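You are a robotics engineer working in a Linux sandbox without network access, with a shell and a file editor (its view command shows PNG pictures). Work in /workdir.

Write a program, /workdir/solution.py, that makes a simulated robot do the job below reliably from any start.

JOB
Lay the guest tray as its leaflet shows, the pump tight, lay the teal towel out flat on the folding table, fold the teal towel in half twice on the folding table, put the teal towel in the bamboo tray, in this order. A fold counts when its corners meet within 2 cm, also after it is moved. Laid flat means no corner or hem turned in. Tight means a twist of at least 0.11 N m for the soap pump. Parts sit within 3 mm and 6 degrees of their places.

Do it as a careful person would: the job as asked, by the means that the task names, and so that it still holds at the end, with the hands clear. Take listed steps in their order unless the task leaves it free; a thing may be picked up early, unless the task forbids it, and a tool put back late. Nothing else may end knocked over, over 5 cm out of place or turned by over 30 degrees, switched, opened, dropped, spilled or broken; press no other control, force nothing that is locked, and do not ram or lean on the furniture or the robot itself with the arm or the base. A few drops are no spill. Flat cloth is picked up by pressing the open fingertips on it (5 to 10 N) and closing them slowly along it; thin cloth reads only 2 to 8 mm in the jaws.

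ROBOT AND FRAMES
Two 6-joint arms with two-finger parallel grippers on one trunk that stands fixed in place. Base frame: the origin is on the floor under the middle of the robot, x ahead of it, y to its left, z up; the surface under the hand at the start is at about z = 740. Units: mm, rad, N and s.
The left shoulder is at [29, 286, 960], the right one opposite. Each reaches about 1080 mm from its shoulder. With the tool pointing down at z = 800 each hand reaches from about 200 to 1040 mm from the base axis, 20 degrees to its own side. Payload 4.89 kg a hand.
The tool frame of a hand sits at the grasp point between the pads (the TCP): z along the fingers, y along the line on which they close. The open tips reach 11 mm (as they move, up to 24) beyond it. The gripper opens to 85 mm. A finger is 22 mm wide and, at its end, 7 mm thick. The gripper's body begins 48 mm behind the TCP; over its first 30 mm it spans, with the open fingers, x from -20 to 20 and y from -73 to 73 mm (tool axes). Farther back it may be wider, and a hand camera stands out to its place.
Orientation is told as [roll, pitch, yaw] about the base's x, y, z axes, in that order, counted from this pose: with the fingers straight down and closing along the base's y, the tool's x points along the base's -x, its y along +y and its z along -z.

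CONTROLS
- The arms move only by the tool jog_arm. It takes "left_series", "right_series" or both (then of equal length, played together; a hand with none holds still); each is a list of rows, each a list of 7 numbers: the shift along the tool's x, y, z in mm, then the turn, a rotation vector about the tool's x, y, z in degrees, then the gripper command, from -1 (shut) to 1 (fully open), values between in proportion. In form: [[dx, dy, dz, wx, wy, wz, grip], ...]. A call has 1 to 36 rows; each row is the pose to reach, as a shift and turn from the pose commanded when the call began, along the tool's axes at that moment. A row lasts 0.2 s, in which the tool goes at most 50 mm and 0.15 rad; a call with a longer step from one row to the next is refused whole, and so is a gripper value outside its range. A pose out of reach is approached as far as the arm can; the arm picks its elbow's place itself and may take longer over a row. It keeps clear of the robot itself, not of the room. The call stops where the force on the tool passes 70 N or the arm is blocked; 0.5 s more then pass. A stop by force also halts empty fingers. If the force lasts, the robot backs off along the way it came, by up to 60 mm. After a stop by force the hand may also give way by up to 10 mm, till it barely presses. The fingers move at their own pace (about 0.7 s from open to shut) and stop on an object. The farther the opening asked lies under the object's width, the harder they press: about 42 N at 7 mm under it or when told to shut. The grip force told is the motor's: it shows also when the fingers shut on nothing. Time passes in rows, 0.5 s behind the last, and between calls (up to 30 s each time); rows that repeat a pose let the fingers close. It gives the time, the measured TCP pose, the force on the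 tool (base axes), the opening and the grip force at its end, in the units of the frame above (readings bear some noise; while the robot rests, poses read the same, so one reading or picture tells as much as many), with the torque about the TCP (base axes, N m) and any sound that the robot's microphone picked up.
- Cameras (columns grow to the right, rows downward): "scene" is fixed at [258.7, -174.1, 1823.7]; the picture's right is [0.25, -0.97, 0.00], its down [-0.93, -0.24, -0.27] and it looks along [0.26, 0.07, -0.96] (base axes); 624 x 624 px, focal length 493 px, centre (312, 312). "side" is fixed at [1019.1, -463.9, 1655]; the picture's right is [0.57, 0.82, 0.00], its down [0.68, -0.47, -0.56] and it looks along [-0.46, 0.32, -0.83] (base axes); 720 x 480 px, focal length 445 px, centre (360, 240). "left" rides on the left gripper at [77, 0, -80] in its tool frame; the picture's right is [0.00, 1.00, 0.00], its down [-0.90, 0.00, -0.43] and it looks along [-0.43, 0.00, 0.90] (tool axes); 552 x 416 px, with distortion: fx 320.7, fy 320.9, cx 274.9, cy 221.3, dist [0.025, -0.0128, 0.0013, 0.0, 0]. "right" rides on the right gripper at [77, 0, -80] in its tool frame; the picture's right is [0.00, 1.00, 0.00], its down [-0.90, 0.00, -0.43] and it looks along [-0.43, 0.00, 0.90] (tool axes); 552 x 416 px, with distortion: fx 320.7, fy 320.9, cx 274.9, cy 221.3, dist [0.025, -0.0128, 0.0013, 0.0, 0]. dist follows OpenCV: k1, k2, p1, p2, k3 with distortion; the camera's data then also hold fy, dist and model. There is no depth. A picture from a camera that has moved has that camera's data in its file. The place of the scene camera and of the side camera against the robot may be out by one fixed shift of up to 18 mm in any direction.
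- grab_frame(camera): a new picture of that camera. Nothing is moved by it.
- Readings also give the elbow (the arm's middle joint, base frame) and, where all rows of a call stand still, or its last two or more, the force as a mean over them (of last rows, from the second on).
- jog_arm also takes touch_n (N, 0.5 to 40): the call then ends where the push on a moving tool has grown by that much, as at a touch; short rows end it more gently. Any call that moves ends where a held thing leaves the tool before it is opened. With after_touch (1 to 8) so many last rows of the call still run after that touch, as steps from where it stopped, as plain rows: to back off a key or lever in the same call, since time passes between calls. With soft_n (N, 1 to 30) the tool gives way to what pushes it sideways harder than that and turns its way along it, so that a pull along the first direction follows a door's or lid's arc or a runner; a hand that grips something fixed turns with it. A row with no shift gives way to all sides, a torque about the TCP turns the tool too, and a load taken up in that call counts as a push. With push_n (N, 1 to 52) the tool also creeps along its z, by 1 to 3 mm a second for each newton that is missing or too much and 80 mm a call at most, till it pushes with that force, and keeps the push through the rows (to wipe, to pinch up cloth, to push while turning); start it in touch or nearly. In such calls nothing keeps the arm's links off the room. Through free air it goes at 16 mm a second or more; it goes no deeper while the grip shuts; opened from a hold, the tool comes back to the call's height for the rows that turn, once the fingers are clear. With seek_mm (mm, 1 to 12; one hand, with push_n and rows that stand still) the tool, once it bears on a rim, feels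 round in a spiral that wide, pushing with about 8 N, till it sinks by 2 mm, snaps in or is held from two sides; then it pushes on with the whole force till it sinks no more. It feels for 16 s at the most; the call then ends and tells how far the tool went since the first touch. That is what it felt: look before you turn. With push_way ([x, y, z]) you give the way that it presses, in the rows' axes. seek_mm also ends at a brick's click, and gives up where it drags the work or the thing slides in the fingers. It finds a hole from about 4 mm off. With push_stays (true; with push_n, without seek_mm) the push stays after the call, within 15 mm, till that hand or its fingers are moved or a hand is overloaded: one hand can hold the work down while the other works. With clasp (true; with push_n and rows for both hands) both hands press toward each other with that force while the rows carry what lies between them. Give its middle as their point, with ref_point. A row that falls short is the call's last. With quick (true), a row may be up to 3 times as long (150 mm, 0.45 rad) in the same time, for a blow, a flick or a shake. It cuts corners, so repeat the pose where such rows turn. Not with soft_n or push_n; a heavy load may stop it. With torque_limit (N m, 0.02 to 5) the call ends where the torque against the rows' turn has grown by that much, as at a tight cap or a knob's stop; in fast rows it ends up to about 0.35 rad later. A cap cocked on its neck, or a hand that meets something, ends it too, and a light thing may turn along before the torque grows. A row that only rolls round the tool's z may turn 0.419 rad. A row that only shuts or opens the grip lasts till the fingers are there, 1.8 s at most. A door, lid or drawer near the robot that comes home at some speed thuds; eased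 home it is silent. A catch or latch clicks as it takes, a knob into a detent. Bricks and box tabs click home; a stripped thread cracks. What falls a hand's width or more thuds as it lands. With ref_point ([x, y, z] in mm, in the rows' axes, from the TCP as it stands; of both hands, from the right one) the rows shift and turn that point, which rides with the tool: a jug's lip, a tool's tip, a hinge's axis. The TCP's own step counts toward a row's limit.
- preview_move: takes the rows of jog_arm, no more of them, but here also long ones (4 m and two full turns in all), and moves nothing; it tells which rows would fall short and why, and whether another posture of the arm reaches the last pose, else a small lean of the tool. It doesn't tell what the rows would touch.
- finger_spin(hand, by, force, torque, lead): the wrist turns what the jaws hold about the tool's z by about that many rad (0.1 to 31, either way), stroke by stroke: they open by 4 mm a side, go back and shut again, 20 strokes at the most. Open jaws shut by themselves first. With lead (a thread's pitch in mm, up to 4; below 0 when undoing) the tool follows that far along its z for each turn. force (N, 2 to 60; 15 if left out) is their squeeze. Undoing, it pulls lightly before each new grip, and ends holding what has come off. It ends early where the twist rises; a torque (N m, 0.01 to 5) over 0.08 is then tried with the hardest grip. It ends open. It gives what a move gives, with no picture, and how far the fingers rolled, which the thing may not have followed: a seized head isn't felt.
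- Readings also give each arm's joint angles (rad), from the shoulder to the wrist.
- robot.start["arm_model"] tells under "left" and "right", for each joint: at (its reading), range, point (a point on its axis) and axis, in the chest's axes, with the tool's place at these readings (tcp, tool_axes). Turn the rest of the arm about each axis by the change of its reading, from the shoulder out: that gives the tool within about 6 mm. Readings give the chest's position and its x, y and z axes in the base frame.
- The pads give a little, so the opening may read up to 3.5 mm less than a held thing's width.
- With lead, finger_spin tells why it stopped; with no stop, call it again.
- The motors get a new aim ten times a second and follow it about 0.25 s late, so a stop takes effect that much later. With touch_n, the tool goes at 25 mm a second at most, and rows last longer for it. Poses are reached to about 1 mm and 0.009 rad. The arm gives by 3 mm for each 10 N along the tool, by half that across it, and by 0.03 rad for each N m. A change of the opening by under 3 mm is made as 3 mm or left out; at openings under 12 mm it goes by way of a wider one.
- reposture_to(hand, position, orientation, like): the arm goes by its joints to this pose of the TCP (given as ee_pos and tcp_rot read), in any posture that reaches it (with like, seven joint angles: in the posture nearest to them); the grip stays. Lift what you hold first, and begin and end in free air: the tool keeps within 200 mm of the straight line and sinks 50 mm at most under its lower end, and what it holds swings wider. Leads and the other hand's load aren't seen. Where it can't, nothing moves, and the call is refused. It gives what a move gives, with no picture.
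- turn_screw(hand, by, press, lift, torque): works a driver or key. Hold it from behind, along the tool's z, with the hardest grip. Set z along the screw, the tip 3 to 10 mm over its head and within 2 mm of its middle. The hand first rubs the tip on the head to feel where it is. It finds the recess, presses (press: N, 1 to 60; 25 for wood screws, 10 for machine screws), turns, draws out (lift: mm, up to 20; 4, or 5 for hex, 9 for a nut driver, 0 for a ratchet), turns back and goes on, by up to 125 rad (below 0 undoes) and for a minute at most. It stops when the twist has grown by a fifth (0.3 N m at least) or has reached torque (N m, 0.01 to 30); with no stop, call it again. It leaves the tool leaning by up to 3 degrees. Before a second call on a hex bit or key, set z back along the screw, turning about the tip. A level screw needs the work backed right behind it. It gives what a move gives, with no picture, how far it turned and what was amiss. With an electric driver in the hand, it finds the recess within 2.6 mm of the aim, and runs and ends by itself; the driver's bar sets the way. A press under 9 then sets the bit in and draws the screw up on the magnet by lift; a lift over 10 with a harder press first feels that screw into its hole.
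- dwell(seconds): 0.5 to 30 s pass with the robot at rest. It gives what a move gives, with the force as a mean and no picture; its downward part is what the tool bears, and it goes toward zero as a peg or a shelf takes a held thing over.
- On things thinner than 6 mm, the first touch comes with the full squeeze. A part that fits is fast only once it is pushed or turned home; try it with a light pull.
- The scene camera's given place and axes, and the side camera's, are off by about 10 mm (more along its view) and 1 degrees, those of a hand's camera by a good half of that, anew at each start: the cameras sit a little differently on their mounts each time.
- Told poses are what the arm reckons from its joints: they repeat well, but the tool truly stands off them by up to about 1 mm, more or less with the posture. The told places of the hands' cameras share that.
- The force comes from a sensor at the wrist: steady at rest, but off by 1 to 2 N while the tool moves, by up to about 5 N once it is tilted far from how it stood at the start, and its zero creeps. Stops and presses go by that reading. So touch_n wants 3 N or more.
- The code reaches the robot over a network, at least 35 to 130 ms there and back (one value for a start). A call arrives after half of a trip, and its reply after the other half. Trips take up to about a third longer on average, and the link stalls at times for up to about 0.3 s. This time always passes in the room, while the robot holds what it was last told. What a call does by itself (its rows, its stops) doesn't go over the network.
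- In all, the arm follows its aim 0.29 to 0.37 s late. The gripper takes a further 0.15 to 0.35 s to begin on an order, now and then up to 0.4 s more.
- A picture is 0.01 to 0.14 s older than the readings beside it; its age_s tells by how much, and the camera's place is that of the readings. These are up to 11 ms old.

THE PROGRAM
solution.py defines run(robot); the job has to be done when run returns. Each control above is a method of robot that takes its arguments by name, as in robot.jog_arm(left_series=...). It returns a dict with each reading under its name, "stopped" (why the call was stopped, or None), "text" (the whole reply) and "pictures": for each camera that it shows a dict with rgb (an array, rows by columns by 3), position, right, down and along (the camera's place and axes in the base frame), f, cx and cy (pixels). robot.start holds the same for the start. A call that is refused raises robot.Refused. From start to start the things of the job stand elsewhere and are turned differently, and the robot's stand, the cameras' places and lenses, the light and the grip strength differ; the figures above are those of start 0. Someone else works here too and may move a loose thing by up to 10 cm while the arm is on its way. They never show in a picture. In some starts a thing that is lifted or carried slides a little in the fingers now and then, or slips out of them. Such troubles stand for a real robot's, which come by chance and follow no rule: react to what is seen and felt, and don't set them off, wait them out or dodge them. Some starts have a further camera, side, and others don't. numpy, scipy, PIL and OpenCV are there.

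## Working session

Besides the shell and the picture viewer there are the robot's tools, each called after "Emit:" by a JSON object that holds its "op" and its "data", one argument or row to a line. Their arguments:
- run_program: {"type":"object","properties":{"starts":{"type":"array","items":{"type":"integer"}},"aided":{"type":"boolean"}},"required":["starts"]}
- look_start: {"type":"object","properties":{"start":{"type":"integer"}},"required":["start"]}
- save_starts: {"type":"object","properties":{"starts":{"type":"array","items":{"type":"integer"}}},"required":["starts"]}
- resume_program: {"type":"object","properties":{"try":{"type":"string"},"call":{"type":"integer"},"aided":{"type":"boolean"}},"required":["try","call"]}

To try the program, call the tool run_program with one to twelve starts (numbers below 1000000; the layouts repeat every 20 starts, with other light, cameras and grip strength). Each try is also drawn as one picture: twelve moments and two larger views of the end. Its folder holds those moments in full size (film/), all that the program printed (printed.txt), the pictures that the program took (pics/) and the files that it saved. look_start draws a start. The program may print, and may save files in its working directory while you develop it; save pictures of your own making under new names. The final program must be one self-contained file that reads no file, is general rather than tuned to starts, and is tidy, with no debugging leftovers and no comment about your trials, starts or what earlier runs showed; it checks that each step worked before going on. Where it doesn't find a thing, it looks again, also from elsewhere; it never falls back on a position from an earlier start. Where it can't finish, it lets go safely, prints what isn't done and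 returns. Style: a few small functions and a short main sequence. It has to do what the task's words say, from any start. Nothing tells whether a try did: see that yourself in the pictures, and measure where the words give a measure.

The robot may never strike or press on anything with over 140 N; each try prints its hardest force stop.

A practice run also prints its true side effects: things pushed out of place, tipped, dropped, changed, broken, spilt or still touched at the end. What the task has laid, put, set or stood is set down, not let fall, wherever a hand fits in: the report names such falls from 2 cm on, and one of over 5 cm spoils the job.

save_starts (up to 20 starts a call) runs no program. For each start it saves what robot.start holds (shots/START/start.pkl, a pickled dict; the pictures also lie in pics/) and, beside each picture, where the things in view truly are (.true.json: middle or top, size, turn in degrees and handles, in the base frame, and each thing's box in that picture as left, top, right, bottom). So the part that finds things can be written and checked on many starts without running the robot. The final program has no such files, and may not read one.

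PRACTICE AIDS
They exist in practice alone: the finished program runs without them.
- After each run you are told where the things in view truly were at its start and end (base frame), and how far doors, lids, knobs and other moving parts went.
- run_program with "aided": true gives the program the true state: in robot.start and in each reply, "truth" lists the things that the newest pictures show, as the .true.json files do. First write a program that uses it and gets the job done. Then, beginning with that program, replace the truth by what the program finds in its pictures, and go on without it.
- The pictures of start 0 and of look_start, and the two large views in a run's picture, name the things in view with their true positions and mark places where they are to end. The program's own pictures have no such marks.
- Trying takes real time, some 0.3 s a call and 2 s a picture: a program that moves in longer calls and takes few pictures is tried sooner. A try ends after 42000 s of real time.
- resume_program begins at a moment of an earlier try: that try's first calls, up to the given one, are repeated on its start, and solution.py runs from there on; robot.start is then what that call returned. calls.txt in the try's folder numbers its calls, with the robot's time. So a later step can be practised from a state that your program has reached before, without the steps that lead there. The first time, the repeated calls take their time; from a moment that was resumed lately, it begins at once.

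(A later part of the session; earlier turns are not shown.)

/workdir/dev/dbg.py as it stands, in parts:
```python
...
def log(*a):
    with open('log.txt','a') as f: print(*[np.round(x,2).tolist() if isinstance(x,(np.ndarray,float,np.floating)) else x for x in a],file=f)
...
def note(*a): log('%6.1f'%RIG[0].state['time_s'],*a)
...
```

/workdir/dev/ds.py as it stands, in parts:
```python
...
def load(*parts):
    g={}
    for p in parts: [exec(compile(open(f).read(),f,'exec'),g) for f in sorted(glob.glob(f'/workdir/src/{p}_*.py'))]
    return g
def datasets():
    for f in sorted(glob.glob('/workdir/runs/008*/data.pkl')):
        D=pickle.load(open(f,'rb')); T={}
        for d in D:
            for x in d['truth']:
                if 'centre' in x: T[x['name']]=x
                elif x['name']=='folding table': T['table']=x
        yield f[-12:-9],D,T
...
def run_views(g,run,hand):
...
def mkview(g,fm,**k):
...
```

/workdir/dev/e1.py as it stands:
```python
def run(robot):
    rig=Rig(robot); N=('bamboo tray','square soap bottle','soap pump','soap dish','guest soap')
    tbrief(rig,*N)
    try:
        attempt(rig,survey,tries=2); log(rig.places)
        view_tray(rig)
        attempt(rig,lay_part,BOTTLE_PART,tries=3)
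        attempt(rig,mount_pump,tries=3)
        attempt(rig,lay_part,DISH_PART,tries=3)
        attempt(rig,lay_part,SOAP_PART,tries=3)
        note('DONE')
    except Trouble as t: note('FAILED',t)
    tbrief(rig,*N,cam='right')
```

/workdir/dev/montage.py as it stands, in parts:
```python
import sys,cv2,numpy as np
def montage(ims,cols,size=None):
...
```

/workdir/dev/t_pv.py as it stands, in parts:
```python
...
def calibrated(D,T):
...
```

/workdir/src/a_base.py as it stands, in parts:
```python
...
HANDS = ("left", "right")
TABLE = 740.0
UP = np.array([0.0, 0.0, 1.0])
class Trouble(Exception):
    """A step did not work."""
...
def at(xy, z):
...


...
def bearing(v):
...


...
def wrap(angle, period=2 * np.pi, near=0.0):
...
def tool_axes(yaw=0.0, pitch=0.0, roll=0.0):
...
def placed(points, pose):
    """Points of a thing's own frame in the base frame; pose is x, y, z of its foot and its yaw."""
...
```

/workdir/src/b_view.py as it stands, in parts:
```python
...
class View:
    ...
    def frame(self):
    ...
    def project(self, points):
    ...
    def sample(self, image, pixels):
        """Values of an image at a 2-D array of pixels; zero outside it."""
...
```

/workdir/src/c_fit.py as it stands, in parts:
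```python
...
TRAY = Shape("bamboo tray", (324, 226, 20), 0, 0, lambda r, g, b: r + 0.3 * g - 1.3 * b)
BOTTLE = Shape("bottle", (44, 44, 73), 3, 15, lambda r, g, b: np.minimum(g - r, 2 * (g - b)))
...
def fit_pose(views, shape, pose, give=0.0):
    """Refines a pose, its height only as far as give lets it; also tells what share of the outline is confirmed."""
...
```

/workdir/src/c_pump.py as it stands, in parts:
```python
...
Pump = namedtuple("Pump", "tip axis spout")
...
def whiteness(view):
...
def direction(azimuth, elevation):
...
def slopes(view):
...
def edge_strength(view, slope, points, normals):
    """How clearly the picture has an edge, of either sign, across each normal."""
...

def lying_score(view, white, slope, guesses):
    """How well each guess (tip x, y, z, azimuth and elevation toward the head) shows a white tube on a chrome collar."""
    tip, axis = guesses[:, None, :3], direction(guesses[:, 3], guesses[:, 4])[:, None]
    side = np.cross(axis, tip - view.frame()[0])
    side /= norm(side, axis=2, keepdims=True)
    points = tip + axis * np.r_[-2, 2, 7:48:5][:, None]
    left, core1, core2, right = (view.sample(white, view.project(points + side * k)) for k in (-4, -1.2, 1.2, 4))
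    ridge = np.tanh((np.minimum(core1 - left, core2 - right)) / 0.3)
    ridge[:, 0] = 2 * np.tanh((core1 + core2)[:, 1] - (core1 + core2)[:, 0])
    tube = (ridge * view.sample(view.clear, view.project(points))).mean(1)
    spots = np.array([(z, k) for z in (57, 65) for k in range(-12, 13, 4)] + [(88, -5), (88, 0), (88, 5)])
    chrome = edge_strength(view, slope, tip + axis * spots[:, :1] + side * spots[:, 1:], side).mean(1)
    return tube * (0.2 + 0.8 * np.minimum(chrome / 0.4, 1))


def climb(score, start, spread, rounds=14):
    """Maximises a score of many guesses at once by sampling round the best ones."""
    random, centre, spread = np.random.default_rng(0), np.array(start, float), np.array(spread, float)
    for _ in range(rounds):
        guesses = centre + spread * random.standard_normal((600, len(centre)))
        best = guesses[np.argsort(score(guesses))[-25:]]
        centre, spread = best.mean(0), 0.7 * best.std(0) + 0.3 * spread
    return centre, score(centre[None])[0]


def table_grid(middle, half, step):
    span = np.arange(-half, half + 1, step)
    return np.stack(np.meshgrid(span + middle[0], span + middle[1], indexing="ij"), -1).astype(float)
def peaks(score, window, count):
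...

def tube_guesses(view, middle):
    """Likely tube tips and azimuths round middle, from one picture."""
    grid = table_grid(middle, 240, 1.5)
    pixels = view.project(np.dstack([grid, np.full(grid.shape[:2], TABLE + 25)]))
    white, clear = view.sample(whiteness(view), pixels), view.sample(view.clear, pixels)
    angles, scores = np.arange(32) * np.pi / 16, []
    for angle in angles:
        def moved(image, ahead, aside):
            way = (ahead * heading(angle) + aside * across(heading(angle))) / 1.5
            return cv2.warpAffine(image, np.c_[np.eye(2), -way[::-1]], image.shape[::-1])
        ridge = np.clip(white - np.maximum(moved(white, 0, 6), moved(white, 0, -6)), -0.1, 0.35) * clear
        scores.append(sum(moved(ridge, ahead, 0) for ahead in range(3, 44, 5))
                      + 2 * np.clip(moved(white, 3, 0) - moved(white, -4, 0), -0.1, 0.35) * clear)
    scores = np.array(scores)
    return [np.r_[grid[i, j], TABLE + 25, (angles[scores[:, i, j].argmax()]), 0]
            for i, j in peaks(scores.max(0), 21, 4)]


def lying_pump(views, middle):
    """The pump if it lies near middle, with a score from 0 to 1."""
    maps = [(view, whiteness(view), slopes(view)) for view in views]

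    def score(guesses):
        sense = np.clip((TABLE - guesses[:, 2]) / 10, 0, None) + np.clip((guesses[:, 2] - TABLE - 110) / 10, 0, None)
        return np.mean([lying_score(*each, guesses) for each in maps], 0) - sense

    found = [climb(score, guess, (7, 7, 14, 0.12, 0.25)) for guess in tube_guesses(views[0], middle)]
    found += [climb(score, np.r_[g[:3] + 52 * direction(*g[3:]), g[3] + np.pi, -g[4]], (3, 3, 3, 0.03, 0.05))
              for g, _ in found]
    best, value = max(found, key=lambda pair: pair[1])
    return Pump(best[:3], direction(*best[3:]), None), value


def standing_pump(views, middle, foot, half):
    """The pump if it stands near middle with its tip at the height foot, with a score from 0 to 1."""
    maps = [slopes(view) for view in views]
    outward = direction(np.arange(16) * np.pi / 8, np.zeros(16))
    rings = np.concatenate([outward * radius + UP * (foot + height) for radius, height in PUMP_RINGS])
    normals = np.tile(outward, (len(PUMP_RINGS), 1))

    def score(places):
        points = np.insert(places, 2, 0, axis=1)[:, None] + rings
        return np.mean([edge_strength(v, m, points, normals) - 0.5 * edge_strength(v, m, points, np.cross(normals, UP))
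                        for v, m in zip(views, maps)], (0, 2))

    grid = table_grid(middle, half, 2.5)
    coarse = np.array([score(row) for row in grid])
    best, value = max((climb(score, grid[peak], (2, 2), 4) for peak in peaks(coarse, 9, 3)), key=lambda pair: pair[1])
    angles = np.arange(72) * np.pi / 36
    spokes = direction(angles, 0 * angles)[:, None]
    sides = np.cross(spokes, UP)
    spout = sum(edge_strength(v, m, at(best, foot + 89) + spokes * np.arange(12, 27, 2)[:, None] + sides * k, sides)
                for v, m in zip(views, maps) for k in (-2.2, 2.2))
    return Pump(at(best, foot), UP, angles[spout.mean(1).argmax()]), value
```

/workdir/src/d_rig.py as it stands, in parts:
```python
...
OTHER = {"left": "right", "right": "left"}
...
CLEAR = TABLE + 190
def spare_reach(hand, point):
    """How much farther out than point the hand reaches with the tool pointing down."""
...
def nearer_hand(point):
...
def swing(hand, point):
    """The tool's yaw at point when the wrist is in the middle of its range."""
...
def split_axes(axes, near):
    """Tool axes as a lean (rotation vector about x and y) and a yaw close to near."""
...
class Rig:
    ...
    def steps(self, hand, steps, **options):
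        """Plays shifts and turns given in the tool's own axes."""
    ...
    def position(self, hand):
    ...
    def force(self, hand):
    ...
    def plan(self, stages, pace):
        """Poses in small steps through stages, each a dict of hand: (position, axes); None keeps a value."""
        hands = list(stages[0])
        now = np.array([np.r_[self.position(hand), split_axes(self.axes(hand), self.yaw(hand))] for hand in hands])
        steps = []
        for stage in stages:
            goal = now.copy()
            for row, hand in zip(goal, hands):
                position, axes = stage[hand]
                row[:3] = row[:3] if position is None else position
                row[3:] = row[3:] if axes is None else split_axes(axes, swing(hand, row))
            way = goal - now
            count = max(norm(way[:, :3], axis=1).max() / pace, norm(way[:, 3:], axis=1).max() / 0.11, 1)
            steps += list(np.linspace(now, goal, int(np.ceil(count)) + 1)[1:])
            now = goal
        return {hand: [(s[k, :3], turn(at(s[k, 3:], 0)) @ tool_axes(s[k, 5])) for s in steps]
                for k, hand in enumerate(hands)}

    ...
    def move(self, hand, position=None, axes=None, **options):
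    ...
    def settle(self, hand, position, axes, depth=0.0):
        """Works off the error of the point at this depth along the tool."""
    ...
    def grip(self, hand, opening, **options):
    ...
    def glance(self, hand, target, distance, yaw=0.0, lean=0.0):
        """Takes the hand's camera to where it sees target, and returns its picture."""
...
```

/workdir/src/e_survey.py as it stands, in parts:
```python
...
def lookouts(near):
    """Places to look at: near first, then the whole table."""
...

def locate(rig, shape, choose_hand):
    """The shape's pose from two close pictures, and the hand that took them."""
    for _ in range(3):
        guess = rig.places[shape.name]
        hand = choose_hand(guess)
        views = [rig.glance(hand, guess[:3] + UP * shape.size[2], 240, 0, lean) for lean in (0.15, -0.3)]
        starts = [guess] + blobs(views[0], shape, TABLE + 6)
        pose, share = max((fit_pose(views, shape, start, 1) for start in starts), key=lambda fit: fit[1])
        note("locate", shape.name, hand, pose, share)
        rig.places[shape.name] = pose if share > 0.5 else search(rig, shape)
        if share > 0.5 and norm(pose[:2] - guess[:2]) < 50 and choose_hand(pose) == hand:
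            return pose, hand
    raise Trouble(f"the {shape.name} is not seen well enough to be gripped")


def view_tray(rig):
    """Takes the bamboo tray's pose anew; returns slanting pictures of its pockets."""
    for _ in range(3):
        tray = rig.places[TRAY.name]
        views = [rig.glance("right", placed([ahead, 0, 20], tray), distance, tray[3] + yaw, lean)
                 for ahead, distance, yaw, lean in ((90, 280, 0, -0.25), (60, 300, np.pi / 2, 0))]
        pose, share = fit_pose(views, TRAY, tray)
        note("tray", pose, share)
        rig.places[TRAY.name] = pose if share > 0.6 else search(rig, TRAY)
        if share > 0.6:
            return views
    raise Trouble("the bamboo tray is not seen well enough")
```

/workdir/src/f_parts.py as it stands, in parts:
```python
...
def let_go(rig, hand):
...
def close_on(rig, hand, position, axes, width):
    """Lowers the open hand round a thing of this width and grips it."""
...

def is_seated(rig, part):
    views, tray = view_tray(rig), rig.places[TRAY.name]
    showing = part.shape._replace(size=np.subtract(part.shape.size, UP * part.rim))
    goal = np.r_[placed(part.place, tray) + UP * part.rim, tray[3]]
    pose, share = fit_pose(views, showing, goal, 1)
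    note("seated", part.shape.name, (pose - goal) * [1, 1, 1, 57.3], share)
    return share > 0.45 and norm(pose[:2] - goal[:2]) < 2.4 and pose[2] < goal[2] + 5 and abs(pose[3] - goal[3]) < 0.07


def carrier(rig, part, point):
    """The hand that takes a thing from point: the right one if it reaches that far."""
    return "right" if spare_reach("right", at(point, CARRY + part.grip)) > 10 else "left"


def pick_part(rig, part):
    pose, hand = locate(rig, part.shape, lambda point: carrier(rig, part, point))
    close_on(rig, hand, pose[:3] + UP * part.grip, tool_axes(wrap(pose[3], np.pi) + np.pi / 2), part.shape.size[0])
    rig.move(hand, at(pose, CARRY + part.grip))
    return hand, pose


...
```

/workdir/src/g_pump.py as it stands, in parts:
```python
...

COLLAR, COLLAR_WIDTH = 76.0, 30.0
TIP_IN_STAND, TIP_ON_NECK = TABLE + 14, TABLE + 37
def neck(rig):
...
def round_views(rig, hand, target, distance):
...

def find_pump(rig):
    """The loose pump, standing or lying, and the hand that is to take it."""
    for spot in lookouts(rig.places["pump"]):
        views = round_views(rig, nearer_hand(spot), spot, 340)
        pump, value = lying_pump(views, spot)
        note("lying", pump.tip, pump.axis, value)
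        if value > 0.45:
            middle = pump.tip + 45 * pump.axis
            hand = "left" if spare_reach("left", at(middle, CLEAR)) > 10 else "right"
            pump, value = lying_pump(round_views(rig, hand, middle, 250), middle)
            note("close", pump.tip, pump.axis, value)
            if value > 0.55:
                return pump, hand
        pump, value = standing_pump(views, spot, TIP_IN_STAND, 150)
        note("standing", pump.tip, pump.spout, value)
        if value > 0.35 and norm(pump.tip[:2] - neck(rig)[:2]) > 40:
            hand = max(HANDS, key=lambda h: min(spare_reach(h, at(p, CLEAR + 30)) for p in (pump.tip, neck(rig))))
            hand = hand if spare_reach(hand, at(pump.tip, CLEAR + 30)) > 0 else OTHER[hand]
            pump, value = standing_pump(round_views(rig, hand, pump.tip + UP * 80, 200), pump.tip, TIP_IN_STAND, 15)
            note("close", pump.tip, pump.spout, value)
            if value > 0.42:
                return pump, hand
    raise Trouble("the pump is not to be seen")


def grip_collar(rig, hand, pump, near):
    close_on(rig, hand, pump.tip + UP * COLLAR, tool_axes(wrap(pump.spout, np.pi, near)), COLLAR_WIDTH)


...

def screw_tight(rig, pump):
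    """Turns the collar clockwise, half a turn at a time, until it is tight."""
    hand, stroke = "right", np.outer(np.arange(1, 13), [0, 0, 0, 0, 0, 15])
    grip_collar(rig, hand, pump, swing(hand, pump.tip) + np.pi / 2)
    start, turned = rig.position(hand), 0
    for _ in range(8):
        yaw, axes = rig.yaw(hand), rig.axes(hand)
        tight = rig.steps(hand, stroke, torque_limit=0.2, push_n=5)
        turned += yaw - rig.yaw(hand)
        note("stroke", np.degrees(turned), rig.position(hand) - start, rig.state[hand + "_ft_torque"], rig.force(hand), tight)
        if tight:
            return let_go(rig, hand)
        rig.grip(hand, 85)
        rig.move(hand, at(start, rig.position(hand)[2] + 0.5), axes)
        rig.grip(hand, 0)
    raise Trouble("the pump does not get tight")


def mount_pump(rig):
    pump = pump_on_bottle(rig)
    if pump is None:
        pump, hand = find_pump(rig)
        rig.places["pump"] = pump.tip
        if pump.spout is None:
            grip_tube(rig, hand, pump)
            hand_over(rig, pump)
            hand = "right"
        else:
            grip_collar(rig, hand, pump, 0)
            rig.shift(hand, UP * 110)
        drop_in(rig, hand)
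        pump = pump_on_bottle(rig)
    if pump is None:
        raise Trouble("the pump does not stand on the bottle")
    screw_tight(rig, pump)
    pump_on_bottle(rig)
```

```bash
cd /workdir; python3 - <<'E'
p='src/c_pump.py'; s=open(p).read()
i=s.index('def lying_score'); j=s.index('def climb')
s=s[:i]+'''def lying_score(view, white, slope, guesses):
    """How well each guess (tip x, y, z, azimuth and elevation toward the head) shows a white tube on a chrome collar."""
    tip, axis = guesses[:, None, :3], direction(guesses[:, 3], guesses[:, 4])[:, None]
    side = np.cross(axis, tip - view.frame()[0])
    side /= norm(side, axis=2, keepdims=True)

    def spots(lengths, offsets):
        pairs = np.array(list(product(lengths, offsets)))
        return tip + axis * pairs[:, :1] + side * pairs[:, 1:]

    lengths = np.r_[-2, 2, 7:48:5]
    tube = view.sample(white, view.project(spots(lengths, (-10, -4, -1.2, 1.2, 4, 10)))).reshape(len(tip), -1, 6)
    core = tube[..., 2:4].mean(2)
    ridge = np.tanh(np.minimum(tube[..., 2] - tube[..., 1], tube[..., 3] - tube[..., 4]) / 0.3)
    ridge[:, 0] = np.tanh((core[:, 1] - core[:, 0]) / 0.25)
    ridge = (ridge * view.sample(view.clear, view.project(spots(lengths, [0])))).mean(1)
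    alone = np.clip((core - tube[..., [0, 5]].max(2))[:, 3:].mean(1) / 0.25, 0, 1)
    stripes = edge_strength(view, slope, spots((57, 65), range(-12, 13, 4)), side).mean(1)
    head = edge_strength(view, slope, spots((86, 91), (-8, -4, 0, 4, 8)), side).mean(1)
    collar = view.sample(white, view.project(spots((56, 61, 66), range(-12, 13, 3))))
    grey = np.clip((np.median(core, 1) - np.median(collar, 1)) / 0.4, 0, 1)
    LAST[:] = ridge, alone, stripes, head, grey
    return ridge * np.prod([0.3 + 0.7 * np.minimum(sign, 1) for sign in (alone, stripes / 0.4, head / 0.4, grey)], 0)


LAST = []
'''+s[j:]
s=s.replace('''def lying_pump(views, middle):''','''def lying_pump(views, middle, known=None):''')
s=s.replace('''    found = [climb(score, guess, (7, 7, 14, 0.12, 0.25)) for guess in tube_guesses(views[0], middle)]
''','''    starts = [np.r_[known.tip, bearing(known.axis), 0]] if known else tube_guesses(views[0], middle)
    found = [climb(score, start, (7, 7, 14, 0.12, 0.25)) for start in starts]
''')
s=s.replace("peaks(scores.max(0), 21, 4)","peaks(scores.max(0), 21, 8)")
open(p,'w').write(s)
E
cat > dev/t_pump2.py <<'E'
from ds import *
import time
g=load('a','b','c'); globals().update(g)
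from t_pv import calibrated
def show(tag,V,mid,tr=None):
    t=time.time(); p,v=lying_pump(V,np.array(mid,float)); f=[]
    for w in V:
        lying_score(w,whiteness(w),slopes(w),np.r_[p.tip,bearing(p.axis),np.arcsin(p.axis[2])][None]); f.append(np.ravel(LAST))
    print(tag,'%.2f'%v,p.tip,p.axis,np.mean(f,0),'%.1fs'%(time.time()-t), '' if tr is None else (np.round(p.tip+47*p.axis-tr['centre']),tr['tilt']))
for run,sets in (('013_start0',[((85,87,90),(483,228)),((92,95,97),(460,230)),((135,137,140),(460,230))]),('013_start3',[((82,85,87),(495,212)),((90,92,95),(560,100))]),
    ('013_start5',[((126,128,131),(432,211)),((133,135,138),(450,295)),((140,142,145),(430,160)),((154,156,159),(680,160)),((161,163,166),(760,-20)),((202,204,206),(760,-20))])):
    P=run_views(g,run,'left')
    for ids,mid in sets: show(run[4:]+str(ids),[mkview(g,P[i]) for i in ids],mid)
for n,D,T in datasets():
    V,P=calibrated(D,T); show(n+'far',V[:3],T['soap dish']['centre'],T['soap pump']); show(n+'close',V[5:8],T['soap pump']['centre'],T['soap pump'])
E
cd dev; python3 t_pump2.py
```

```text
start0(85, 87, 90) 0.54 [454.96 193.08 780.95] [ 0.01  0.09 -1.  ] [0.6  0.9  0.47 0.51 0.97] 4.4s 
start0(92, 95, 97) 0.44 [454.69 191.26 764.61] [ 0.12  0.88 -0.45] [0.73 0.45 0.49 0.46 1.  ] 4.3s 
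start0(135, 137, 140) 0.41 [455.35 190.85 762.77] [ 0.12  0.87 -0.48] [0.7  0.44 0.51 0.58 0.95] 4.2s 
start3(82, 85, 87) 0.88 [608.95  93.93 752.61] [-0.95  0.28  0.12] [0.88 1.   0.51 0.63 1.  ] 4.3s 
start3(90, 92, 95) 0.96 [608.8   94.71 751.6 ] [-0.95  0.25  0.19] [0.96 1.   0.49 0.72 1.  ] 4.3s 
start5(126, 128, 131) 0.78 [459.37 248.53 764.12] [-0.21  0.94 -0.25] [0.78 1.   0.59 0.49 1.  ] 4.4s 
start5(133, 135, 138) 0.11 [369.73 244.92 779.67] [-0.06 -0.76 -0.65] [0.19 0.33 0.2  0.19 0.41] 4.3s 
start5(140, 142, 145) 0.75 [449.06 307.56 740.41] [ 0.06 -0.82  0.57] [0.86 1.   0.48 0.33 1.  ] 4.3s 
start5(154, 156, 159) 0.43 [752.5   11.02 756.32] [ 0.25 -0.9  -0.37] [0.63 1.   0.33 0.3  0.99] 4.9s 
start5(161, 163, 166) 0.69 [754.1   4.7 755.6] [ 0.2  -0.8  -0.56] [0.73 1.   0.37 0.43 1.  ] 4.8s 
start5(202, 204, 206) 0.75 [762.37  17.63 752.5 ] [ 0.15 -0.98 -0.1 ] [0.75 1.   0.41 0.43 1.  ] 4.6s 
101far 0.59 [435.79 304.25 780.34] [ 0.71  0.65 -0.27] [0.67 0.67 0.57 0.76 0.67] 4.6s (array([ 4., -7., -1.]), 111)
101close 0.96 [438.19 306.28 783.54] [ 0.69  0.64 -0.34] [0.96 1.   0.48 0.68 1.  ] 4.6s (array([ 6., -6., -1.]), 111)
103far 0.57 [609.41  96.17 755.76] [-0.96  0.27  0.  ] [0.69 1.   0.5  0.78 0.75] 4.6s (array([3., 9., 5.]), 90)
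103close 0.89 [609.5   95.83 753.83] [-0.96  0.26  0.01] [0.92 1.   0.5  0.54 0.95] 4.4s (array([3., 8., 3.]), 90)
104far 0.58 [367.41 369.5  746.98] [ 0.69 -0.45  0.56] [0.58 1.   0.47 0.69 1.  ] 4.5s (array([ 10., -22.,   9.]), 104)
104close 0.90 [343.17 382.55 775.36] [ 0.86 -0.41 -0.3 ] [0.9  1.   0.42 0.51 1.  ] 4.8s (array([-6., -7., -3.]), 104)
105far 0.80 [458.13 257.05 756.83] [-0.22  0.97 -0.13] [0.85 1.   0.58 0.45 0.96] 4.8s (array([ 8.,  7., -1.]), 90)
105close 0.88 [456.74 253.84 759.11] [-0.2   0.97 -0.16] [0.88 1.   0.64 0.52 1.  ] 4.6s (array([ 7.,  4., -0.]), 90)
106far 0.27 [371.03 134.84 761.47] [ 0.41 -0.85 -0.33] [0.45 1.   0.35 0.45 0.52] 4.5s (array([ -73., -208.,  -55.]), 0)
106close 0.38 [495.51  97.79 750.09] [-0.15  0.77  0.63] [0.42 0.58 0.28 0.26 0.67] 4.5s (array([  26., -169.,  -21.]), 0)
109far 0.91 [492.17 337.73 791.05] [-0.12 -0.88 -0.46] [0.91 1.   0.56 0.49 1.  ] 4.4s (array([-10.,   2.,  -1.]), 118)
109close 0.91 [491.84 339.22 794.84] [-0.1  -0.81 -0.57] [0.94 1.   0.7  0.59 0.96] 4.5s (array([-9.,  7., -3.]), 118)
110far 0.50 [312.96 309.45 783.16] [ 0.96  0.15 -0.24] [0.62 0.85 0.55 0.66 0.53] 4.3s (array([ 0., -9.,  4.]), 110)
110close 0.94 [315.19 310.42 786.97] [ 0.92  0.15 -0.37] [0.94 1.   0.47 0.54 1.  ] 4.3s (array([ 0., -9.,  1.]), 110)
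112far 0.14 [403.31 152.81 741.96] [-0.1   0.98 -0.19] [0.2  1.   0.39 0.54 0.66] 4.3s (array([-214., -136.,  -68.]), 0)
112close 0.29 [635.33 332.72 819.58] [ 0.02  0.19 -0.98] [0.35 0.82 0.35 0.41 0.9 ] 4.4s (array([ 24.,   7., -28.]), 0)
113far 0.50 [455.24 305.21 756.87] [-0.1  -0.98  0.18] [0.5  0.67 0.3  0.33 0.67] 4.2s (array([  3., -44.,  14.]), 90)
113close 0.94 [449.02 254.16 753.31] [0.11 0.99 0.11] [0.94 1.   0.61 0.78 1.  ] 4.3s (array([ 6., -2.,  7.]), 90)
114far 0.90 [572.86 269.79 761.74] [-0.98  0.15 -0.13] [0.91 1.   0.57 0.59 0.98] 4.3s (array([ 3.,  6., -9.]), 92)
114close 0.97 [570.85 269.88 760.12] [-0.99  0.17 -0.03] [0.97 1.   0.56 0.63 1.  ] 4.4s (array([ 1.,  7., -5.]), 92)
116far 0.88 [317.72 305.23 766.2 ] [0.96 0.06 0.28] [0.88 1.   0.63 0.63 1.  ] 4.7s (array([-4., -8.,  9.]), 104)
116close 0.94 [320.87 304.43 775.91] [ 0.95  0.11 -0.3 ] [0.94 1.   0.52 0.63 1.  ] 5.0s (array([-2., -6., -8.]), 104)
117far 0.82 [402.63 203.3  779.46] [-0.31  0.92 -0.23] [0.82 1.   0.6  0.59 1.  ] 5.1s (array([7., 4., 1.]), 111)
117close 0.92 [403.07 205.55 783.11] [-0.33  0.88 -0.35] [0.92 1.   0.58 0.54 1.  ] 5.0s (array([ 7.,  4., -1.]), 111)
```

```bash
cd /workdir; python3 - <<'E'
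p='src/c_pump.py'; s=open(p).read()
i=s.index('def lying_pump'); j=s.index('def standing_pump')
s=s[:i]+'''def lying_pump(views, middle, known=None):
    """The pump if it lies near middle, with a score from 0 to 1."""
    maps = [(view, whiteness(view), slopes(view)) for view in views]

    def score(guesses):
        heights = guesses[:, 2:3] + np.sin(guesses[:, 4:]) * (0, 61, 88) - TABLE
        senseless = np.maximum((1, 13, 6) - heights, heights - (90, 50, 60)).clip(0).sum(1)
        return np.mean([lying_score(*each, guesses) for each in maps], 0) - senseless / 15

    starts = [np.r_[known.tip, bearing(known.axis), np.arcsin(known.axis[2])]] if known else \\
        [guess for view in views for guess in tube_guesses(view, middle)]
    found = [climb(score, start, (7, 7, 12, 0.12, 0.2), 4) for start in starts]
    found = sorted(found, key=lambda pair: -pair[1])[:3]
    found += [(np.r_[g[:3] + 52 * direction(*g[3:]), g[3] + np.pi, -g[4]], 0) for g, _ in found]
    best, value = max((climb(score, g, (4, 4, 8, 0.06, 0.15)) for g, _ in found), key=lambda pair: pair[1])
    return Pump(best[:3], direction(*best[3:]), None), value


'''+s[j:]
s=s.replace("peaks(scores.max(0), 21, 8)","peaks(scores.max(0), 21, 6)")
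open(p,'w').write(s)
E
cd dev; python3 t_pump2.py
```

```text
start0(85, 87, 90) 0.30 [362.42 208.51 749.11] [0.05 1.   0.07] [0.59 0.3  0.45 0.37 0.73] 3.2s 
start0(92, 95, 97) 0.36 [455.04 179.98 754.72] [ 0.07  1.   -0.02] [0.54 0.52 0.59 0.51 0.98] 3.4s 
start0(135, 137, 140) 0.33 [455.33 179.19 753.06] [0.08 1.   0.  ] [0.53 0.5  0.62 0.58 0.92] 3.4s 
start3(82, 85, 87) 0.88 [609.18  93.75 752.24] [-0.95  0.28  0.11] [0.88 1.   0.5  0.65 1.  ] 3.3s 
start3(90, 92, 95) 0.96 [608.78  94.68 751.55] [-0.95  0.25  0.19] [0.96 1.   0.49 0.72 1.  ] 3.3s 
start5(126, 128, 131) 0.78 [459.65 247.94 762.84] [-0.23  0.96 -0.15] [0.78 1.   0.59 0.56 1.  ] 3.2s 
start5(133, 135, 138) 0.92 [461.38 252.08 754.71] [-0.27  0.96  0.05] [0.95 1.   0.61 0.48 0.95] 3.3s 
start5(140, 142, 145) 0.60 [457.44 248.59 767.11] [-0.2   0.95 -0.22] [0.78 1.   0.52 0.43 1.  ] 3.3s 
start5(154, 156, 159) 0.42 [751.54  26.29 751.36] [ 0.13 -0.99  0.05] [0.61 1.   0.34 0.31 0.99] 3.3s 
start5(161, 163, 166) 0.70 [753.24  15.99 748.68] [ 0.13 -0.99  0.07] [0.71 1.   0.4  0.4  0.98] 3.2s 
start5(202, 204, 206) 0.73 [763.34  18.1  746.68] [ 0.11 -0.99  0.1 ] [0.73 1.   0.42 0.42 1.  ] 3.3s 
101far 0.59 [436.18 304.38 780.87] [ 0.71  0.64 -0.3 ] [0.67 0.67 0.58 0.7  0.67] 3.3s (array([ 4., -7., -2.]), 111)
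101close 0.96 [438.19 306.28 783.53] [ 0.69  0.64 -0.34] [0.96 1.   0.48 0.69 1.  ] 3.3s (array([ 6., -6., -1.]), 111)
103far 0.57 [609.43  95.89 755.04] [-0.96  0.28  0.02] [0.69 1.   0.5  0.8  0.76] 3.4s (array([3., 9., 5.]), 90)
103close 0.90 [609.52  95.84 753.43] [-0.96  0.26  0.02] [0.92 1.   0.49 0.54 0.96] 3.2s (array([3., 8., 3.]), 90)
104far 0.57 [367.   369.48 750.19] [ 0.74 -0.47  0.49] [0.57 1.   0.45 0.6  1.  ] 3.4s (array([ 12., -23.,   9.]), 104)
104close 0.90 [343.13 382.55 775.29] [ 0.86 -0.41 -0.29] [0.9  1.   0.42 0.51 1.  ] 3.3s (array([-6., -7., -3.]), 104)
105far 0.79 [459.24 255.77 753.86] [-0.25  0.97 -0.01] [0.85 1.   0.57 0.39 0.97] 3.2s (array([8., 6., 1.]), 90)
105close 0.88 [457.18 253.22 756.52] [-0.22  0.98 -0.  ] [0.88 1.   0.58 0.44 1.  ] 3.2s (array([7., 4., 4.]), 90)
106far 0.24 [372.07 135.04 763.66] [ 0.52 -0.86 -0.05] [0.46 0.99 0.42 0.38 0.34] 3.2s (array([ -67., -208.,  -40.]), 0)
106close 0.26 [367.52 155.57 761.6 ] [0.99 0.08 0.09] [0.27 0.6  0.28 0.47 0.67] 3.2s (array([ -49., -144.,  -35.]), 0)
109far 0.91 [492.18 337.74 791.01] [-0.12 -0.88 -0.45] [0.91 1.   0.56 0.48 1.  ] 3.3s (array([-10.,   2.,  -1.]), 118)
109close 0.78 [492.96 344.42 795.24] [-0.13 -0.91 -0.4 ] [0.78 1.   0.5  0.61 1.  ] 3.3s (array([-9.,  8.,  5.]), 118)
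110far 0.48 [312.39 308.81 781.89] [ 0.97  0.18 -0.17] [0.61 0.84 0.55 0.71 0.52] 3.4s (array([-0., -9.,  6.]), 110)
110close 0.94 [315.16 310.42 786.92] [ 0.92  0.15 -0.37] [0.94 1.   0.47 0.53 1.  ] 3.3s (array([ 0., -9.,  2.]), 110)
112far 0.19 [400.64 436.51 755.83] [-0.01 -1.   -0.04] [0.21 1.   0.52 0.55 0.83] 3.3s (array([-212.,   55.,  -47.]), 0)
112close 0.08 [600.07 461.06 764.33] [-0.99 -0.1   0.11] [0.08 0.33 0.13 0.17 0.2 ] 3.2s (array([-58., 121., -32.]), 0)
113far 0.50 [454.67 305.08 754.99] [-0.08 -0.97  0.21] [0.5  0.67 0.3  0.32 0.67] 3.3s (array([  3., -44.,  14.]), 90)
113close 0.94 [448.72 254.75 756.54] [ 0.12  0.99 -0.02] [0.94 1.   0.7  0.74 1.  ] 3.3s (array([ 6., -2.,  5.]), 90)
114far 0.90 [573.04 269.72 760.77] [-0.98  0.15 -0.11] [0.91 1.   0.57 0.63 0.98] 3.4s (array([ 3.,  6., -8.]), 92)
114close 0.97 [570.86 269.88 760.1 ] [-0.99  0.17 -0.03] [0.97 1.   0.55 0.63 1.  ] 3.4s (array([ 1.,  7., -5.]), 92)
116far 0.88 [317.66 305.22 766.1 ] [0.96 0.06 0.28] [0.88 1.   0.63 0.63 1.  ] 3.3s (array([-4., -8.,  9.]), 104)
116close 0.94 [320.94 304.43 776.  ] [ 0.95  0.11 -0.31] [0.94 1.   0.51 0.63 1.  ] 3.3s (array([-2., -6., -8.]), 104)
117far 0.83 [402.95 203.73 781.12] [-0.32  0.89 -0.31] [0.83 1.   0.57 0.57 1.  ] 3.3s (array([ 7.,  3., -2.]), 111)
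117close 0.93 [402.82 205.83 783.98] [-0.32  0.87 -0.38] [0.93 1.   0.6  0.6  1.  ] 3.3s (array([ 7.,  4., -2.]), 111)
```

```bash
cd /workdir; python3 - <<'E'
p='src/c_pump.py'; s=open(p).read()
s=s.replace('''    LAST[:] = ridge, alone, stripes, head, grey
''','').replace('''LAST = []
''','').replace('''grey)], 0)


def climb''','''grey)], 0)


def climb''')
s=s.replace('''def lying_pump(views, middle, known=None):
    """The pump if it lies near middle, with a score from 0 to 1."""''','''def lying_pump(views, middle, limit):
    """The pump if it lies near middle, no farther ahead than limit, with a score from 0 to 1."""''')
s=s.replace('''    starts = [np.r_[known.tip, bearing(known.axis), np.arcsin(known.axis[2])]] if known else \\
        [guess for view in views for guess in tube_guesses(view, middle)]
    found = [climb(score, start, (7, 7, 12, 0.12, 0.2), 4) for start in starts]
''','''    found = [climb(score, start, (7, 7, 12, 0.12, 0.2), 4) for view in views for start in tube_guesses(view, middle, limit)]
''')
s=s.replace("def tube_guesses(view, middle):","def tube_guesses(view, middle, limit):")
s=s.replace("white, clear = view.sample(whiteness(view), pixels), view.sample(view.clear, pixels)","white, clear = view.sample(whiteness(view), pixels), view.sample(view.clear, pixels) * (grid[..., 0] < limit)")
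s=s.replace("heights - (90, 50, 60)).clip(0).sum(1)","heights - (90, 50, 60)).clip(0).sum(1) + (guesses[:, 0] - limit).clip(0)")
open(p,'w').write(s)

p='src/d_rig.py'; s=open(p).read()
s=s.replace('''                row[3:] = row[3:] if axes is None else split_axes(axes, swing(hand, row))
''','''                row[3:] = row[3:] if axes is None else split_axes(axes, swing(hand, row))
                row[5] = np.clip(row[5], swing(hand, row) - 3, swing(hand, row) + 3)
''')
open(p,'w').write(s)

p='src/e_survey.py'; s=open(p).read()
s=s.replace('''def locate(rig, shape, choose_hand):''','''def close_views(rig, hand, target):
    return [rig.glance(hand, target, 240, 0, lean) for lean in (0.15, -0.3)]


def locate(rig, shape, choose_hand):''')
s=s.replace("views = [rig.glance(hand, guess[:3] + UP * shape.size[2], 240, 0, lean) for lean in (0.15, -0.3)]","views = close_views(rig, hand, guess[:3] + UP * shape.size[2])")
s=s.replace('''    """Takes the bamboo tray's pose anew; returns slanting pictures of its pockets."""''','''    """Takes the bamboo tray's pose anew."""''')
s=s.replace('''        if share > 0.6:
            return views
''','''        if share > 0.6:
            return pose
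''')
open(p,'w').write(s)

p='src/f_parts.py'; s=open(p).read()
i=s.index('def is_seated'); j=s.index('def carrier')
s=s[:i]+'''def is_seated(rig, part):
    tray = view_tray(rig)
    showing = part.shape._replace(size=np.subtract(part.shape.size, UP * part.rim))
    goal = np.r_[placed(part.place, tray) + UP * part.rim, tray[3]]
    pose, share = fit_pose(close_views(rig, "right", goal[:3] + UP * showing.size[2]), showing, goal, 1)
    note("seated", part.shape.name, (pose - goal) * [1, 1, 1, 57.3], share)
    return share > 0.5 and norm(pose[:2] - goal[:2]) < 2.5 and pose[2] < goal[2] + 6 and abs(pose[3] - goal[3]) < 0.08


'''+s[j:]
s=s.replace('''    close_on(rig, hand, pose[:3] + UP * part.grip, tool_axes(wrap(pose[3], np.pi) + np.pi / 2), part.shape.size[0])
''','''    pose[3] = wrap(pose[3], np.pi / 2 if part.shape is BOTTLE else np.pi)
    close_on(rig, hand, pose[:3] + UP * part.grip, tool_axes(pose[3] + np.pi / 2), part.shape.size[0])
''')
open(p,'w').write(s)

p='src/g_pump.py'; s=open(p).read()
i=s.index('def find_pump'); j=s.index('def grip_collar')
s=s[:i]+'''def check_standing(rig, pump):
    """Looks closely with the hand that reaches the pump and, if possible, the bottle too."""
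    hand = max(HANDS, key=lambda each: min(spare_reach(each, at(point, CLEAR + 30)) for point in (pump.tip, neck(rig))))
    hand = hand if spare_reach(hand, at(pump.tip, CLEAR + 30)) > 0 else OTHER[hand]
    return hand, *standing_pump(round_views(rig, hand, pump.tip + UP * 80, 200), pump.tip, TIP_IN_STAND, 15)


def check_lying(rig, pump, limit):
    """Looks closely from above and from both sides."""
    middle = pump.tip + 40 * pump.axis
    hand = "left" if spare_reach("left", at(middle, CLEAR)) > 40 else "right"
    views = [rig.glance(hand, middle, 250, bearing(pump.axis) + quarter * np.pi / 2, lean)
             for quarter, lean in ((1, -0.3), (0, 0.15), (-1, -0.3))]
    return hand, *lying_pump(views, middle, limit)


def find_pump(rig):
    """The loose pump, standing or lying, and the hand that is to take it."""
    limit = rig.places[TRAY.name][0] + 175
    for spot in lookouts(rig.places["pump"]):
        views = round_views(rig, nearer_hand(spot), spot, 400)
        pump, value = standing_pump(views, spot, TIP_IN_STAND, 150)
        note("standing", pump.tip, pump.spout, value)
        if value > 0.38 and norm(pump.tip[:2] - neck(rig)[:2]) > 40:
            hand, pump, value = check_standing(rig, pump)
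            note("close", pump.tip, pump.spout, value)
            if value > 0.45:
                return pump, hand
        pump, value = lying_pump(views, spot, limit)
        note("lying", pump.tip, pump.axis, value)
        if value > 0.35:
            hand, pump, value = check_lying(rig, pump, limit)
            note("close", pump.tip, pump.axis, value)
            if value > 0.55:
                return pump, hand
    raise Trouble("the pump is not to be seen")


'''+s[j:]
i=s.index('def screw_tight'); j=s.index('def mount_pump')
s=s[:i]+'''def twist(rig, hand, angle):
    """Turns the held collar clockwise; tells whether it became tight."""
    goal, rest = rig.yaw(hand) - angle, rig.state[hand + "_ft_torque"][2]
    for _ in range(4):
        degrees = np.degrees(rig.yaw(hand) - goal)
        turns = np.linspace(0, degrees, int(abs(degrees) / 10) + 2)[1:]
        if not rig.steps(hand, np.outer(turns, [0, 0, 0, 0, 0, 1]), torque_limit=0.2, push_n=5):
            break
        note("twist", np.degrees(rig.yaw(hand) - goal), rig.state[hand + "_ft_torque"], rest)
        if abs(rig.state[hand + "_ft_torque"][2] - rest) > 0.14:
            return True
    return False


def screw_tight(rig, pump):
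    """Turns the collar half a turn at a time until it is tight."""
    hand = "right"
    grip_collar(rig, hand, pump, swing(hand, pump.tip) + np.pi / 2 - 0.15)
    start, axes, turned = rig.position(hand), rig.axes(hand), 0
    for _ in range(8):
        yaw = rig.yaw(hand)
        tight = twist(rig, hand, np.pi)
        turned += yaw - rig.yaw(hand)
        note("stroke", np.degrees(turned), rig.position(hand) - start, rig.state[hand + "_ft_torque"], rig.force(hand), tight)
        if tight:
            return let_go(rig, hand)
        rig.grip(hand, 85)
        rig.move(hand, start - UP * turned * PITCH / (2 * np.pi), axes)
        rig.settle(hand, start - UP * turned * PITCH / (2 * np.pi), axes)
        rig.grip(hand, 0)
    raise Trouble("the pump does not get tight")


'''+s[j:]
s=s.replace("COLLAR, COLLAR_WIDTH = 76.0, 30.0","COLLAR, COLLAR_WIDTH, PITCH = 76.0, 30.0, 3.0")
open(p,'w').write(s)
E
cat > dev/logs.sh <<'E'
#!/bin/bash
# usage: logs.sh RUN [egrep pattern] [width]
for d in $(ls -d /workdir/runs/$1_start* | sort -V); do echo "== ${d##*/}"; grep -v "^{" $d/log.txt | grep -E "${2:-.}" | cut -c1-${3:-150}; done
E
chmod +x dev/logs.sh; dev/build.sh dev/e1.py
```

```text
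(no output)
```

Emit:
{"op": "run_program", "data": {
  "starts": [0,1,3,4,5,9],
  "aided": true
}}

```text
start 0: the program ran to its end; ended at 947 s after 407 calls; force stops 0; side effects: none; picture: runs/014_start0/film.png
truly, at the start (base frame, mm): bamboo tray middle [556.0, -456.0, 750.0], turned -100.0 degrees; square soap bottle middle [571.0, 256.0, 788.0], turned -95.0 degrees; soap dish middle [483.0, 228.0, 757.0], turned -95.0 degrees; guest soap middle [406.0, 235.0, 755.0], turned -95.0 degrees; soap pump middle [556.0, 187.0, 801.0], turned -95.0 degrees; teal towel middle [594.0, -110.0, 764.0], its own corners [[611.0, -95.0, 743.0], [705.0, -64.0, 754.0], [593.0, -188.0, 782.0], [456.0, -43.0, 743.0]], 24% lying open; folding table top [740.0, -330.0, 740.0], turned -90.0 degrees; bamboo tray top [511.0, -448.0, 745.0], turned -100.0 degrees; soap things tray middle [488.0, 228.0, 773.0], turned -95.0 degrees; guest tray leaflet middle [886.0, -125.0, 873.0], turned -100.0 degrees
truly, at the end (base frame, mm): bamboo tray middle [557.0, -455.0, 750.0], turned -98.0 degrees; square soap bottle middle [639.0, 51.0, 784.0], turned -95.0 degrees; soap dish middle [483.0, 228.0, 757.0], turned -95.0 degrees; guest soap middle [406.0, 235.0, 755.0], turned -95.0 degrees; soap pump middle [628.0, 51.0, 821.0], turned -75.0 degrees; teal towel middle [594.0, -110.0, 764.0], its own corners [[611.0, -95.0, 743.0], [705.0, -64.0, 754.0], [593.0, -188.0, 782.0], [456.0, -43.0, 743.0]], 24% lying open; folding table top [740.0, -330.0, 740.0], turned -90.0 degrees; bamboo tray top [512.0, -449.0, 745.0], turned -98.0 degrees

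start 1: the program ran to its end; ended at 499 s after 243 calls; force stops 0; side effects: none; picture: runs/014_start1/film.png
truly, at the start (base frame, mm): bamboo tray middle [641.0, -248.0, 750.0], turned -90.0 degrees; square soap bottle middle [674.0, 443.0, 788.0], turned -90.0 degrees; soap dish middle [589.0, 408.0, 757.0], turned -90.0 degrees; guest soap middle [512.0, 407.0, 755.0], turned -90.0 degrees; soap pump middle [465.0, 342.0, 769.0], turned 43.0 degrees; teal towel middle [681.0, 30.0, 764.0], its own corners [[700.0, 43.0, 743.0], [793.0, 69.0, 751.0], [671.0, -39.0, 763.0], [541.0, 83.0, 743.0]], 23% lying open; folding table top [840.0, -180.0, 740.0], turned -90.0 degrees; bamboo tray top [595.0, -248.0, 745.0], turned -90.0 degrees; soap things tray middle [594.0, 408.0, 773.0], turned -90.0 degrees
truly, at the end (base frame, mm): bamboo tray middle [643.0, -242.0, 750.0], turned -95.0 degrees; square soap bottle middle [562.0, 204.0, 784.0], turned -95.0 degrees; soap dish middle [589.0, 408.0, 757.0], turned -90.0 degrees; guest soap middle [512.0, 407.0, 755.0], turned -90.0 degrees; soap pump middle [565.0, 212.0, 814.0], turned 160.0 degrees; teal towel middle [681.0, 30.0, 764.0], its own corners [[700.0, 43.0, 743.0], [793.0, 69.0, 751.0], [671.0, -39.0, 763.0], [541.0, 83.0, 743.0]], 23% lying open; folding table top [840.0, -180.0, 740.0], turned -90.0 degrees; bamboo tray top [597.0, -238.0, 745.0], turned -95.0 degrees; soap things tray middle [594.0, 408.0, 773.0], turned -90.0 degrees

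start 3: the program ran to its end; ended at 576 s after 276 calls; force stops 0; side effects: none; picture: runs/014_start3/film.png
truly, at the start (base frame, mm): bamboo tray middle [552.0, -538.0, 750.0], turned -103.0 degrees; square soap bottle middle [579.0, 249.0, 788.0], turned -88.0 degrees; soap dish middle [495.0, 212.0, 757.0], turned -88.0 degrees; guest soap middle [418.0, 209.0, 755.0], turned -88.0 degrees; soap pump middle [561.0, 100.0, 751.0], turned -106.0 degrees; teal towel middle [532.0, -57.0, 761.0], its own corners [[549.0, -54.0, 743.0], [646.0, -55.0, 751.0], [513.0, -11.0, 774.0], [406.0, 32.0, 743.0]], 25% lying open; folding table top [740.0, -380.0, 740.0], turned -90.0 degrees; bamboo tray top [507.0, -527.0, 745.0], turned -103.0 degrees; soap things tray middle [500.0, 212.0, 773.0], turned -88.0 degrees
truly, at the end (base frame, mm): bamboo tray middle [550.0, -540.0, 750.0], turned -103.0 degrees; square soap bottle middle [671.0, 52.0, 784.0], turned -102.0 degrees; soap dish middle [495.0, 212.0, 757.0], turned -88.0 degrees; guest soap middle [418.0, 209.0, 755.0], turned -88.0 degrees; soap pump middle [671.0, 61.0, 819.0], turned -179.0 degrees; teal towel middle [532.0, -57.0, 761.0], its own corners [[549.0, -54.0, 743.0], [646.0, -55.0, 751.0], [513.0, -11.0, 774.0], [406.0, 32.0, 743.0]], 25% lying open; folding table top [740.0, -380.0, 740.0], turned -90.0 degrees; bamboo tray top [505.0, -529.0, 745.0], turned -103.0 degrees; soap things tray middle [500.0, 212.0, 773.0], turned -88.0 degrees; guest tray leaflet middle [938.0, -193.0, 873.0], turned -93.0 degrees

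start 4: the program ran to its end; ended at 738 s after 343 calls; force stops 0; side effects: none; picture: runs/014_start4/film.png
truly, at the start (base frame, mm): bamboo tray middle [552.0, -265.0, 750.0], turned -95.0 degrees; square soap bottle middle [580.0, 321.0, 788.0], turned -94.0 degrees; soap dish middle [493.0, 292.0, 757.0], turned -94.0 degrees; guest soap middle [416.0, 297.0, 755.0], turned -94.0 degrees; soap pump middle [390.0, 370.0, 764.0], turned -37.0 degrees; teal towel middle [578.0, 13.0, 764.0], its own corners [[597.0, 23.0, 743.0], [695.0, 42.0, 754.0], [600.0, -65.0, 788.0], [443.0, 81.0, 743.0]], 23% lying open; folding table top [740.0, -280.0, 740.0], turned -90.0 degrees; bamboo tray top [506.0, -261.0, 745.0], turned -95.0 degrees; soap things tray middle [498.0, 291.0, 773.0], turned -94.0 degrees; guest tray leaflet middle [872.0, -69.0, 873.0], turned -84.0 degrees
truly, at the end (base frame, mm): bamboo tray middle [552.0, -265.0, 750.0], turned -95.0 degrees; square soap bottle middle [668.0, -216.0, 789.0], turned -95.0 degrees; soap dish middle [493.0, 292.0, 757.0], turned -94.0 degrees; guest soap middle [416.0, 297.0, 755.0], turned -94.0 degrees; soap pump middle [390.0, 370.0, 764.0], turned -37.0 degrees; teal towel middle [578.0, 13.0, 764.0], its own corners [[597.0, 23.0, 743.0], [695.0, 42.0, 754.0], [600.0, -65.0, 788.0], [443.0, 81.0, 743.0]], 23% lying open; folding table top [740.0, -280.0, 740.0], turned -90.0 degrees; bamboo tray top [506.0, -261.0, 745.0], turned -95.0 degrees; guest tray leaflet middle [872.0, -69.0, 873.0], turned -84.0 degrees

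start 5: the program ran to its end; ended at 555 s after 251 calls; force stops 0; side effects: none; picture: runs/014_start5/film.png
truly, at the start (base frame, mm): bamboo tray middle [512.0, -409.0, 750.0], turned -72.0 degrees; square soap bottle middle [516.0, 247.0, 788.0], turned -89.0 degrees; soap dish middle [432.0, 211.0, 757.0], turned -89.0 degrees; guest soap middle [355.0, 209.0, 755.0], turned -89.0 degrees; soap pump middle [440.0, 295.0, 752.0], turned -165.0 degrees; teal towel middle [503.0, -156.0, 763.0], its own corners [[525.0, -144.0, 743.0], [618.0, -119.0, 754.0], [506.0, -240.0, 768.0], [369.0, -94.0, 743.0]], 24% lying open; folding table top [690.0, -380.0, 740.0], turned -90.0 degrees; bamboo tray top [469.0, -423.0, 745.0], turned -72.0 degrees; soap things tray middle [437.0, 211.0, 773.0], turned -89.0 degrees; guest tray leaflet middle [879.0, -168.0, 873.0], turned -81.0 degrees
truly, at the end (base frame, mm): bamboo tray middle [512.0, -409.0, 750.0], turned -72.0 degrees; square soap bottle middle [600.0, -318.0, 789.0], turned -72.0 degrees; soap dish middle [432.0, 211.0, 757.0], turned -89.0 degrees; guest soap middle [355.0, 209.0, 755.0], turned -89.0 degrees; soap pump middle [683.0, -15.0, 758.0], turned -101.0 degrees; teal towel middle [503.0, -156.0, 763.0], its own corners [[525.0, -144.0, 743.0], [618.0, -119.0, 754.0], [506.0, -240.0, 768.0], [369.0, -94.0, 743.0]], 24% lying open; folding table top [690.0, -380.0, 740.0], turned -90.0 degrees; bamboo tray top [469.0, -423.0, 745.0], turned -72.0 degrees

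start 9: the program ran to its end; ended at 980 s after 391 calls; force stops 0; side effects: none; picture: runs/014_start9/film.png
truly, at the start (base frame, mm): bamboo tray middle [488.0, -331.0, 750.0], turned -79.0 degrees; square soap bottle middle [525.0, 402.0, 788.0], turned -93.0 degrees; soap dish middle [439.0, 372.0, 757.0], turned -93.0 degrees; guest soap middle [362.0, 375.0, 755.0], turned -93.0 degrees; soap pump middle [496.0, 294.0, 771.0], turned -126.0 degrees; teal towel middle [495.0, 67.0, 762.0], its own corners [[514.0, 72.0, 743.0], [614.0, 75.0, 754.0], [448.0, 101.0, 784.0], [375.0, 160.0, 743.0]], 23% lying open; folding table top [690.0, -230.0, 740.0], turned -90.0 degrees; bamboo tray top [443.0, -339.0, 745.0], turned -79.0 degrees; soap things tray middle [444.0, 371.0, 773.0], turned -93.0 degrees; guest tray leaflet middle [846.0, -35.0, 873.0], turned -86.0 degrees
truly, at the end (base frame, mm): bamboo tray middle [488.0, -331.0, 750.0], turned -79.0 degrees; square soap bottle middle [586.0, -252.0, 789.0], turned -80.0 degrees; soap dish middle [439.0, 372.0, 757.0], turned -93.0 degrees; guest soap middle [362.0, 375.0, 755.0], turned -93.0 degrees; soap pump middle [496.0, 294.0, 771.0], turned -127.0 degrees; teal towel middle [495.0, 67.0, 762.0], its own corners [[514.0, 72.0, 743.0], [614.0, 75.0, 754.0], [448.0, 101.0, 784.0], [375.0, 160.0, 743.0]], 23% lying open; folding table top [690.0, -230.0, 740.0], turned -90.0 degrees; bamboo tray top [443.0, -339.0, 745.0], turned -79.0 degrees
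```

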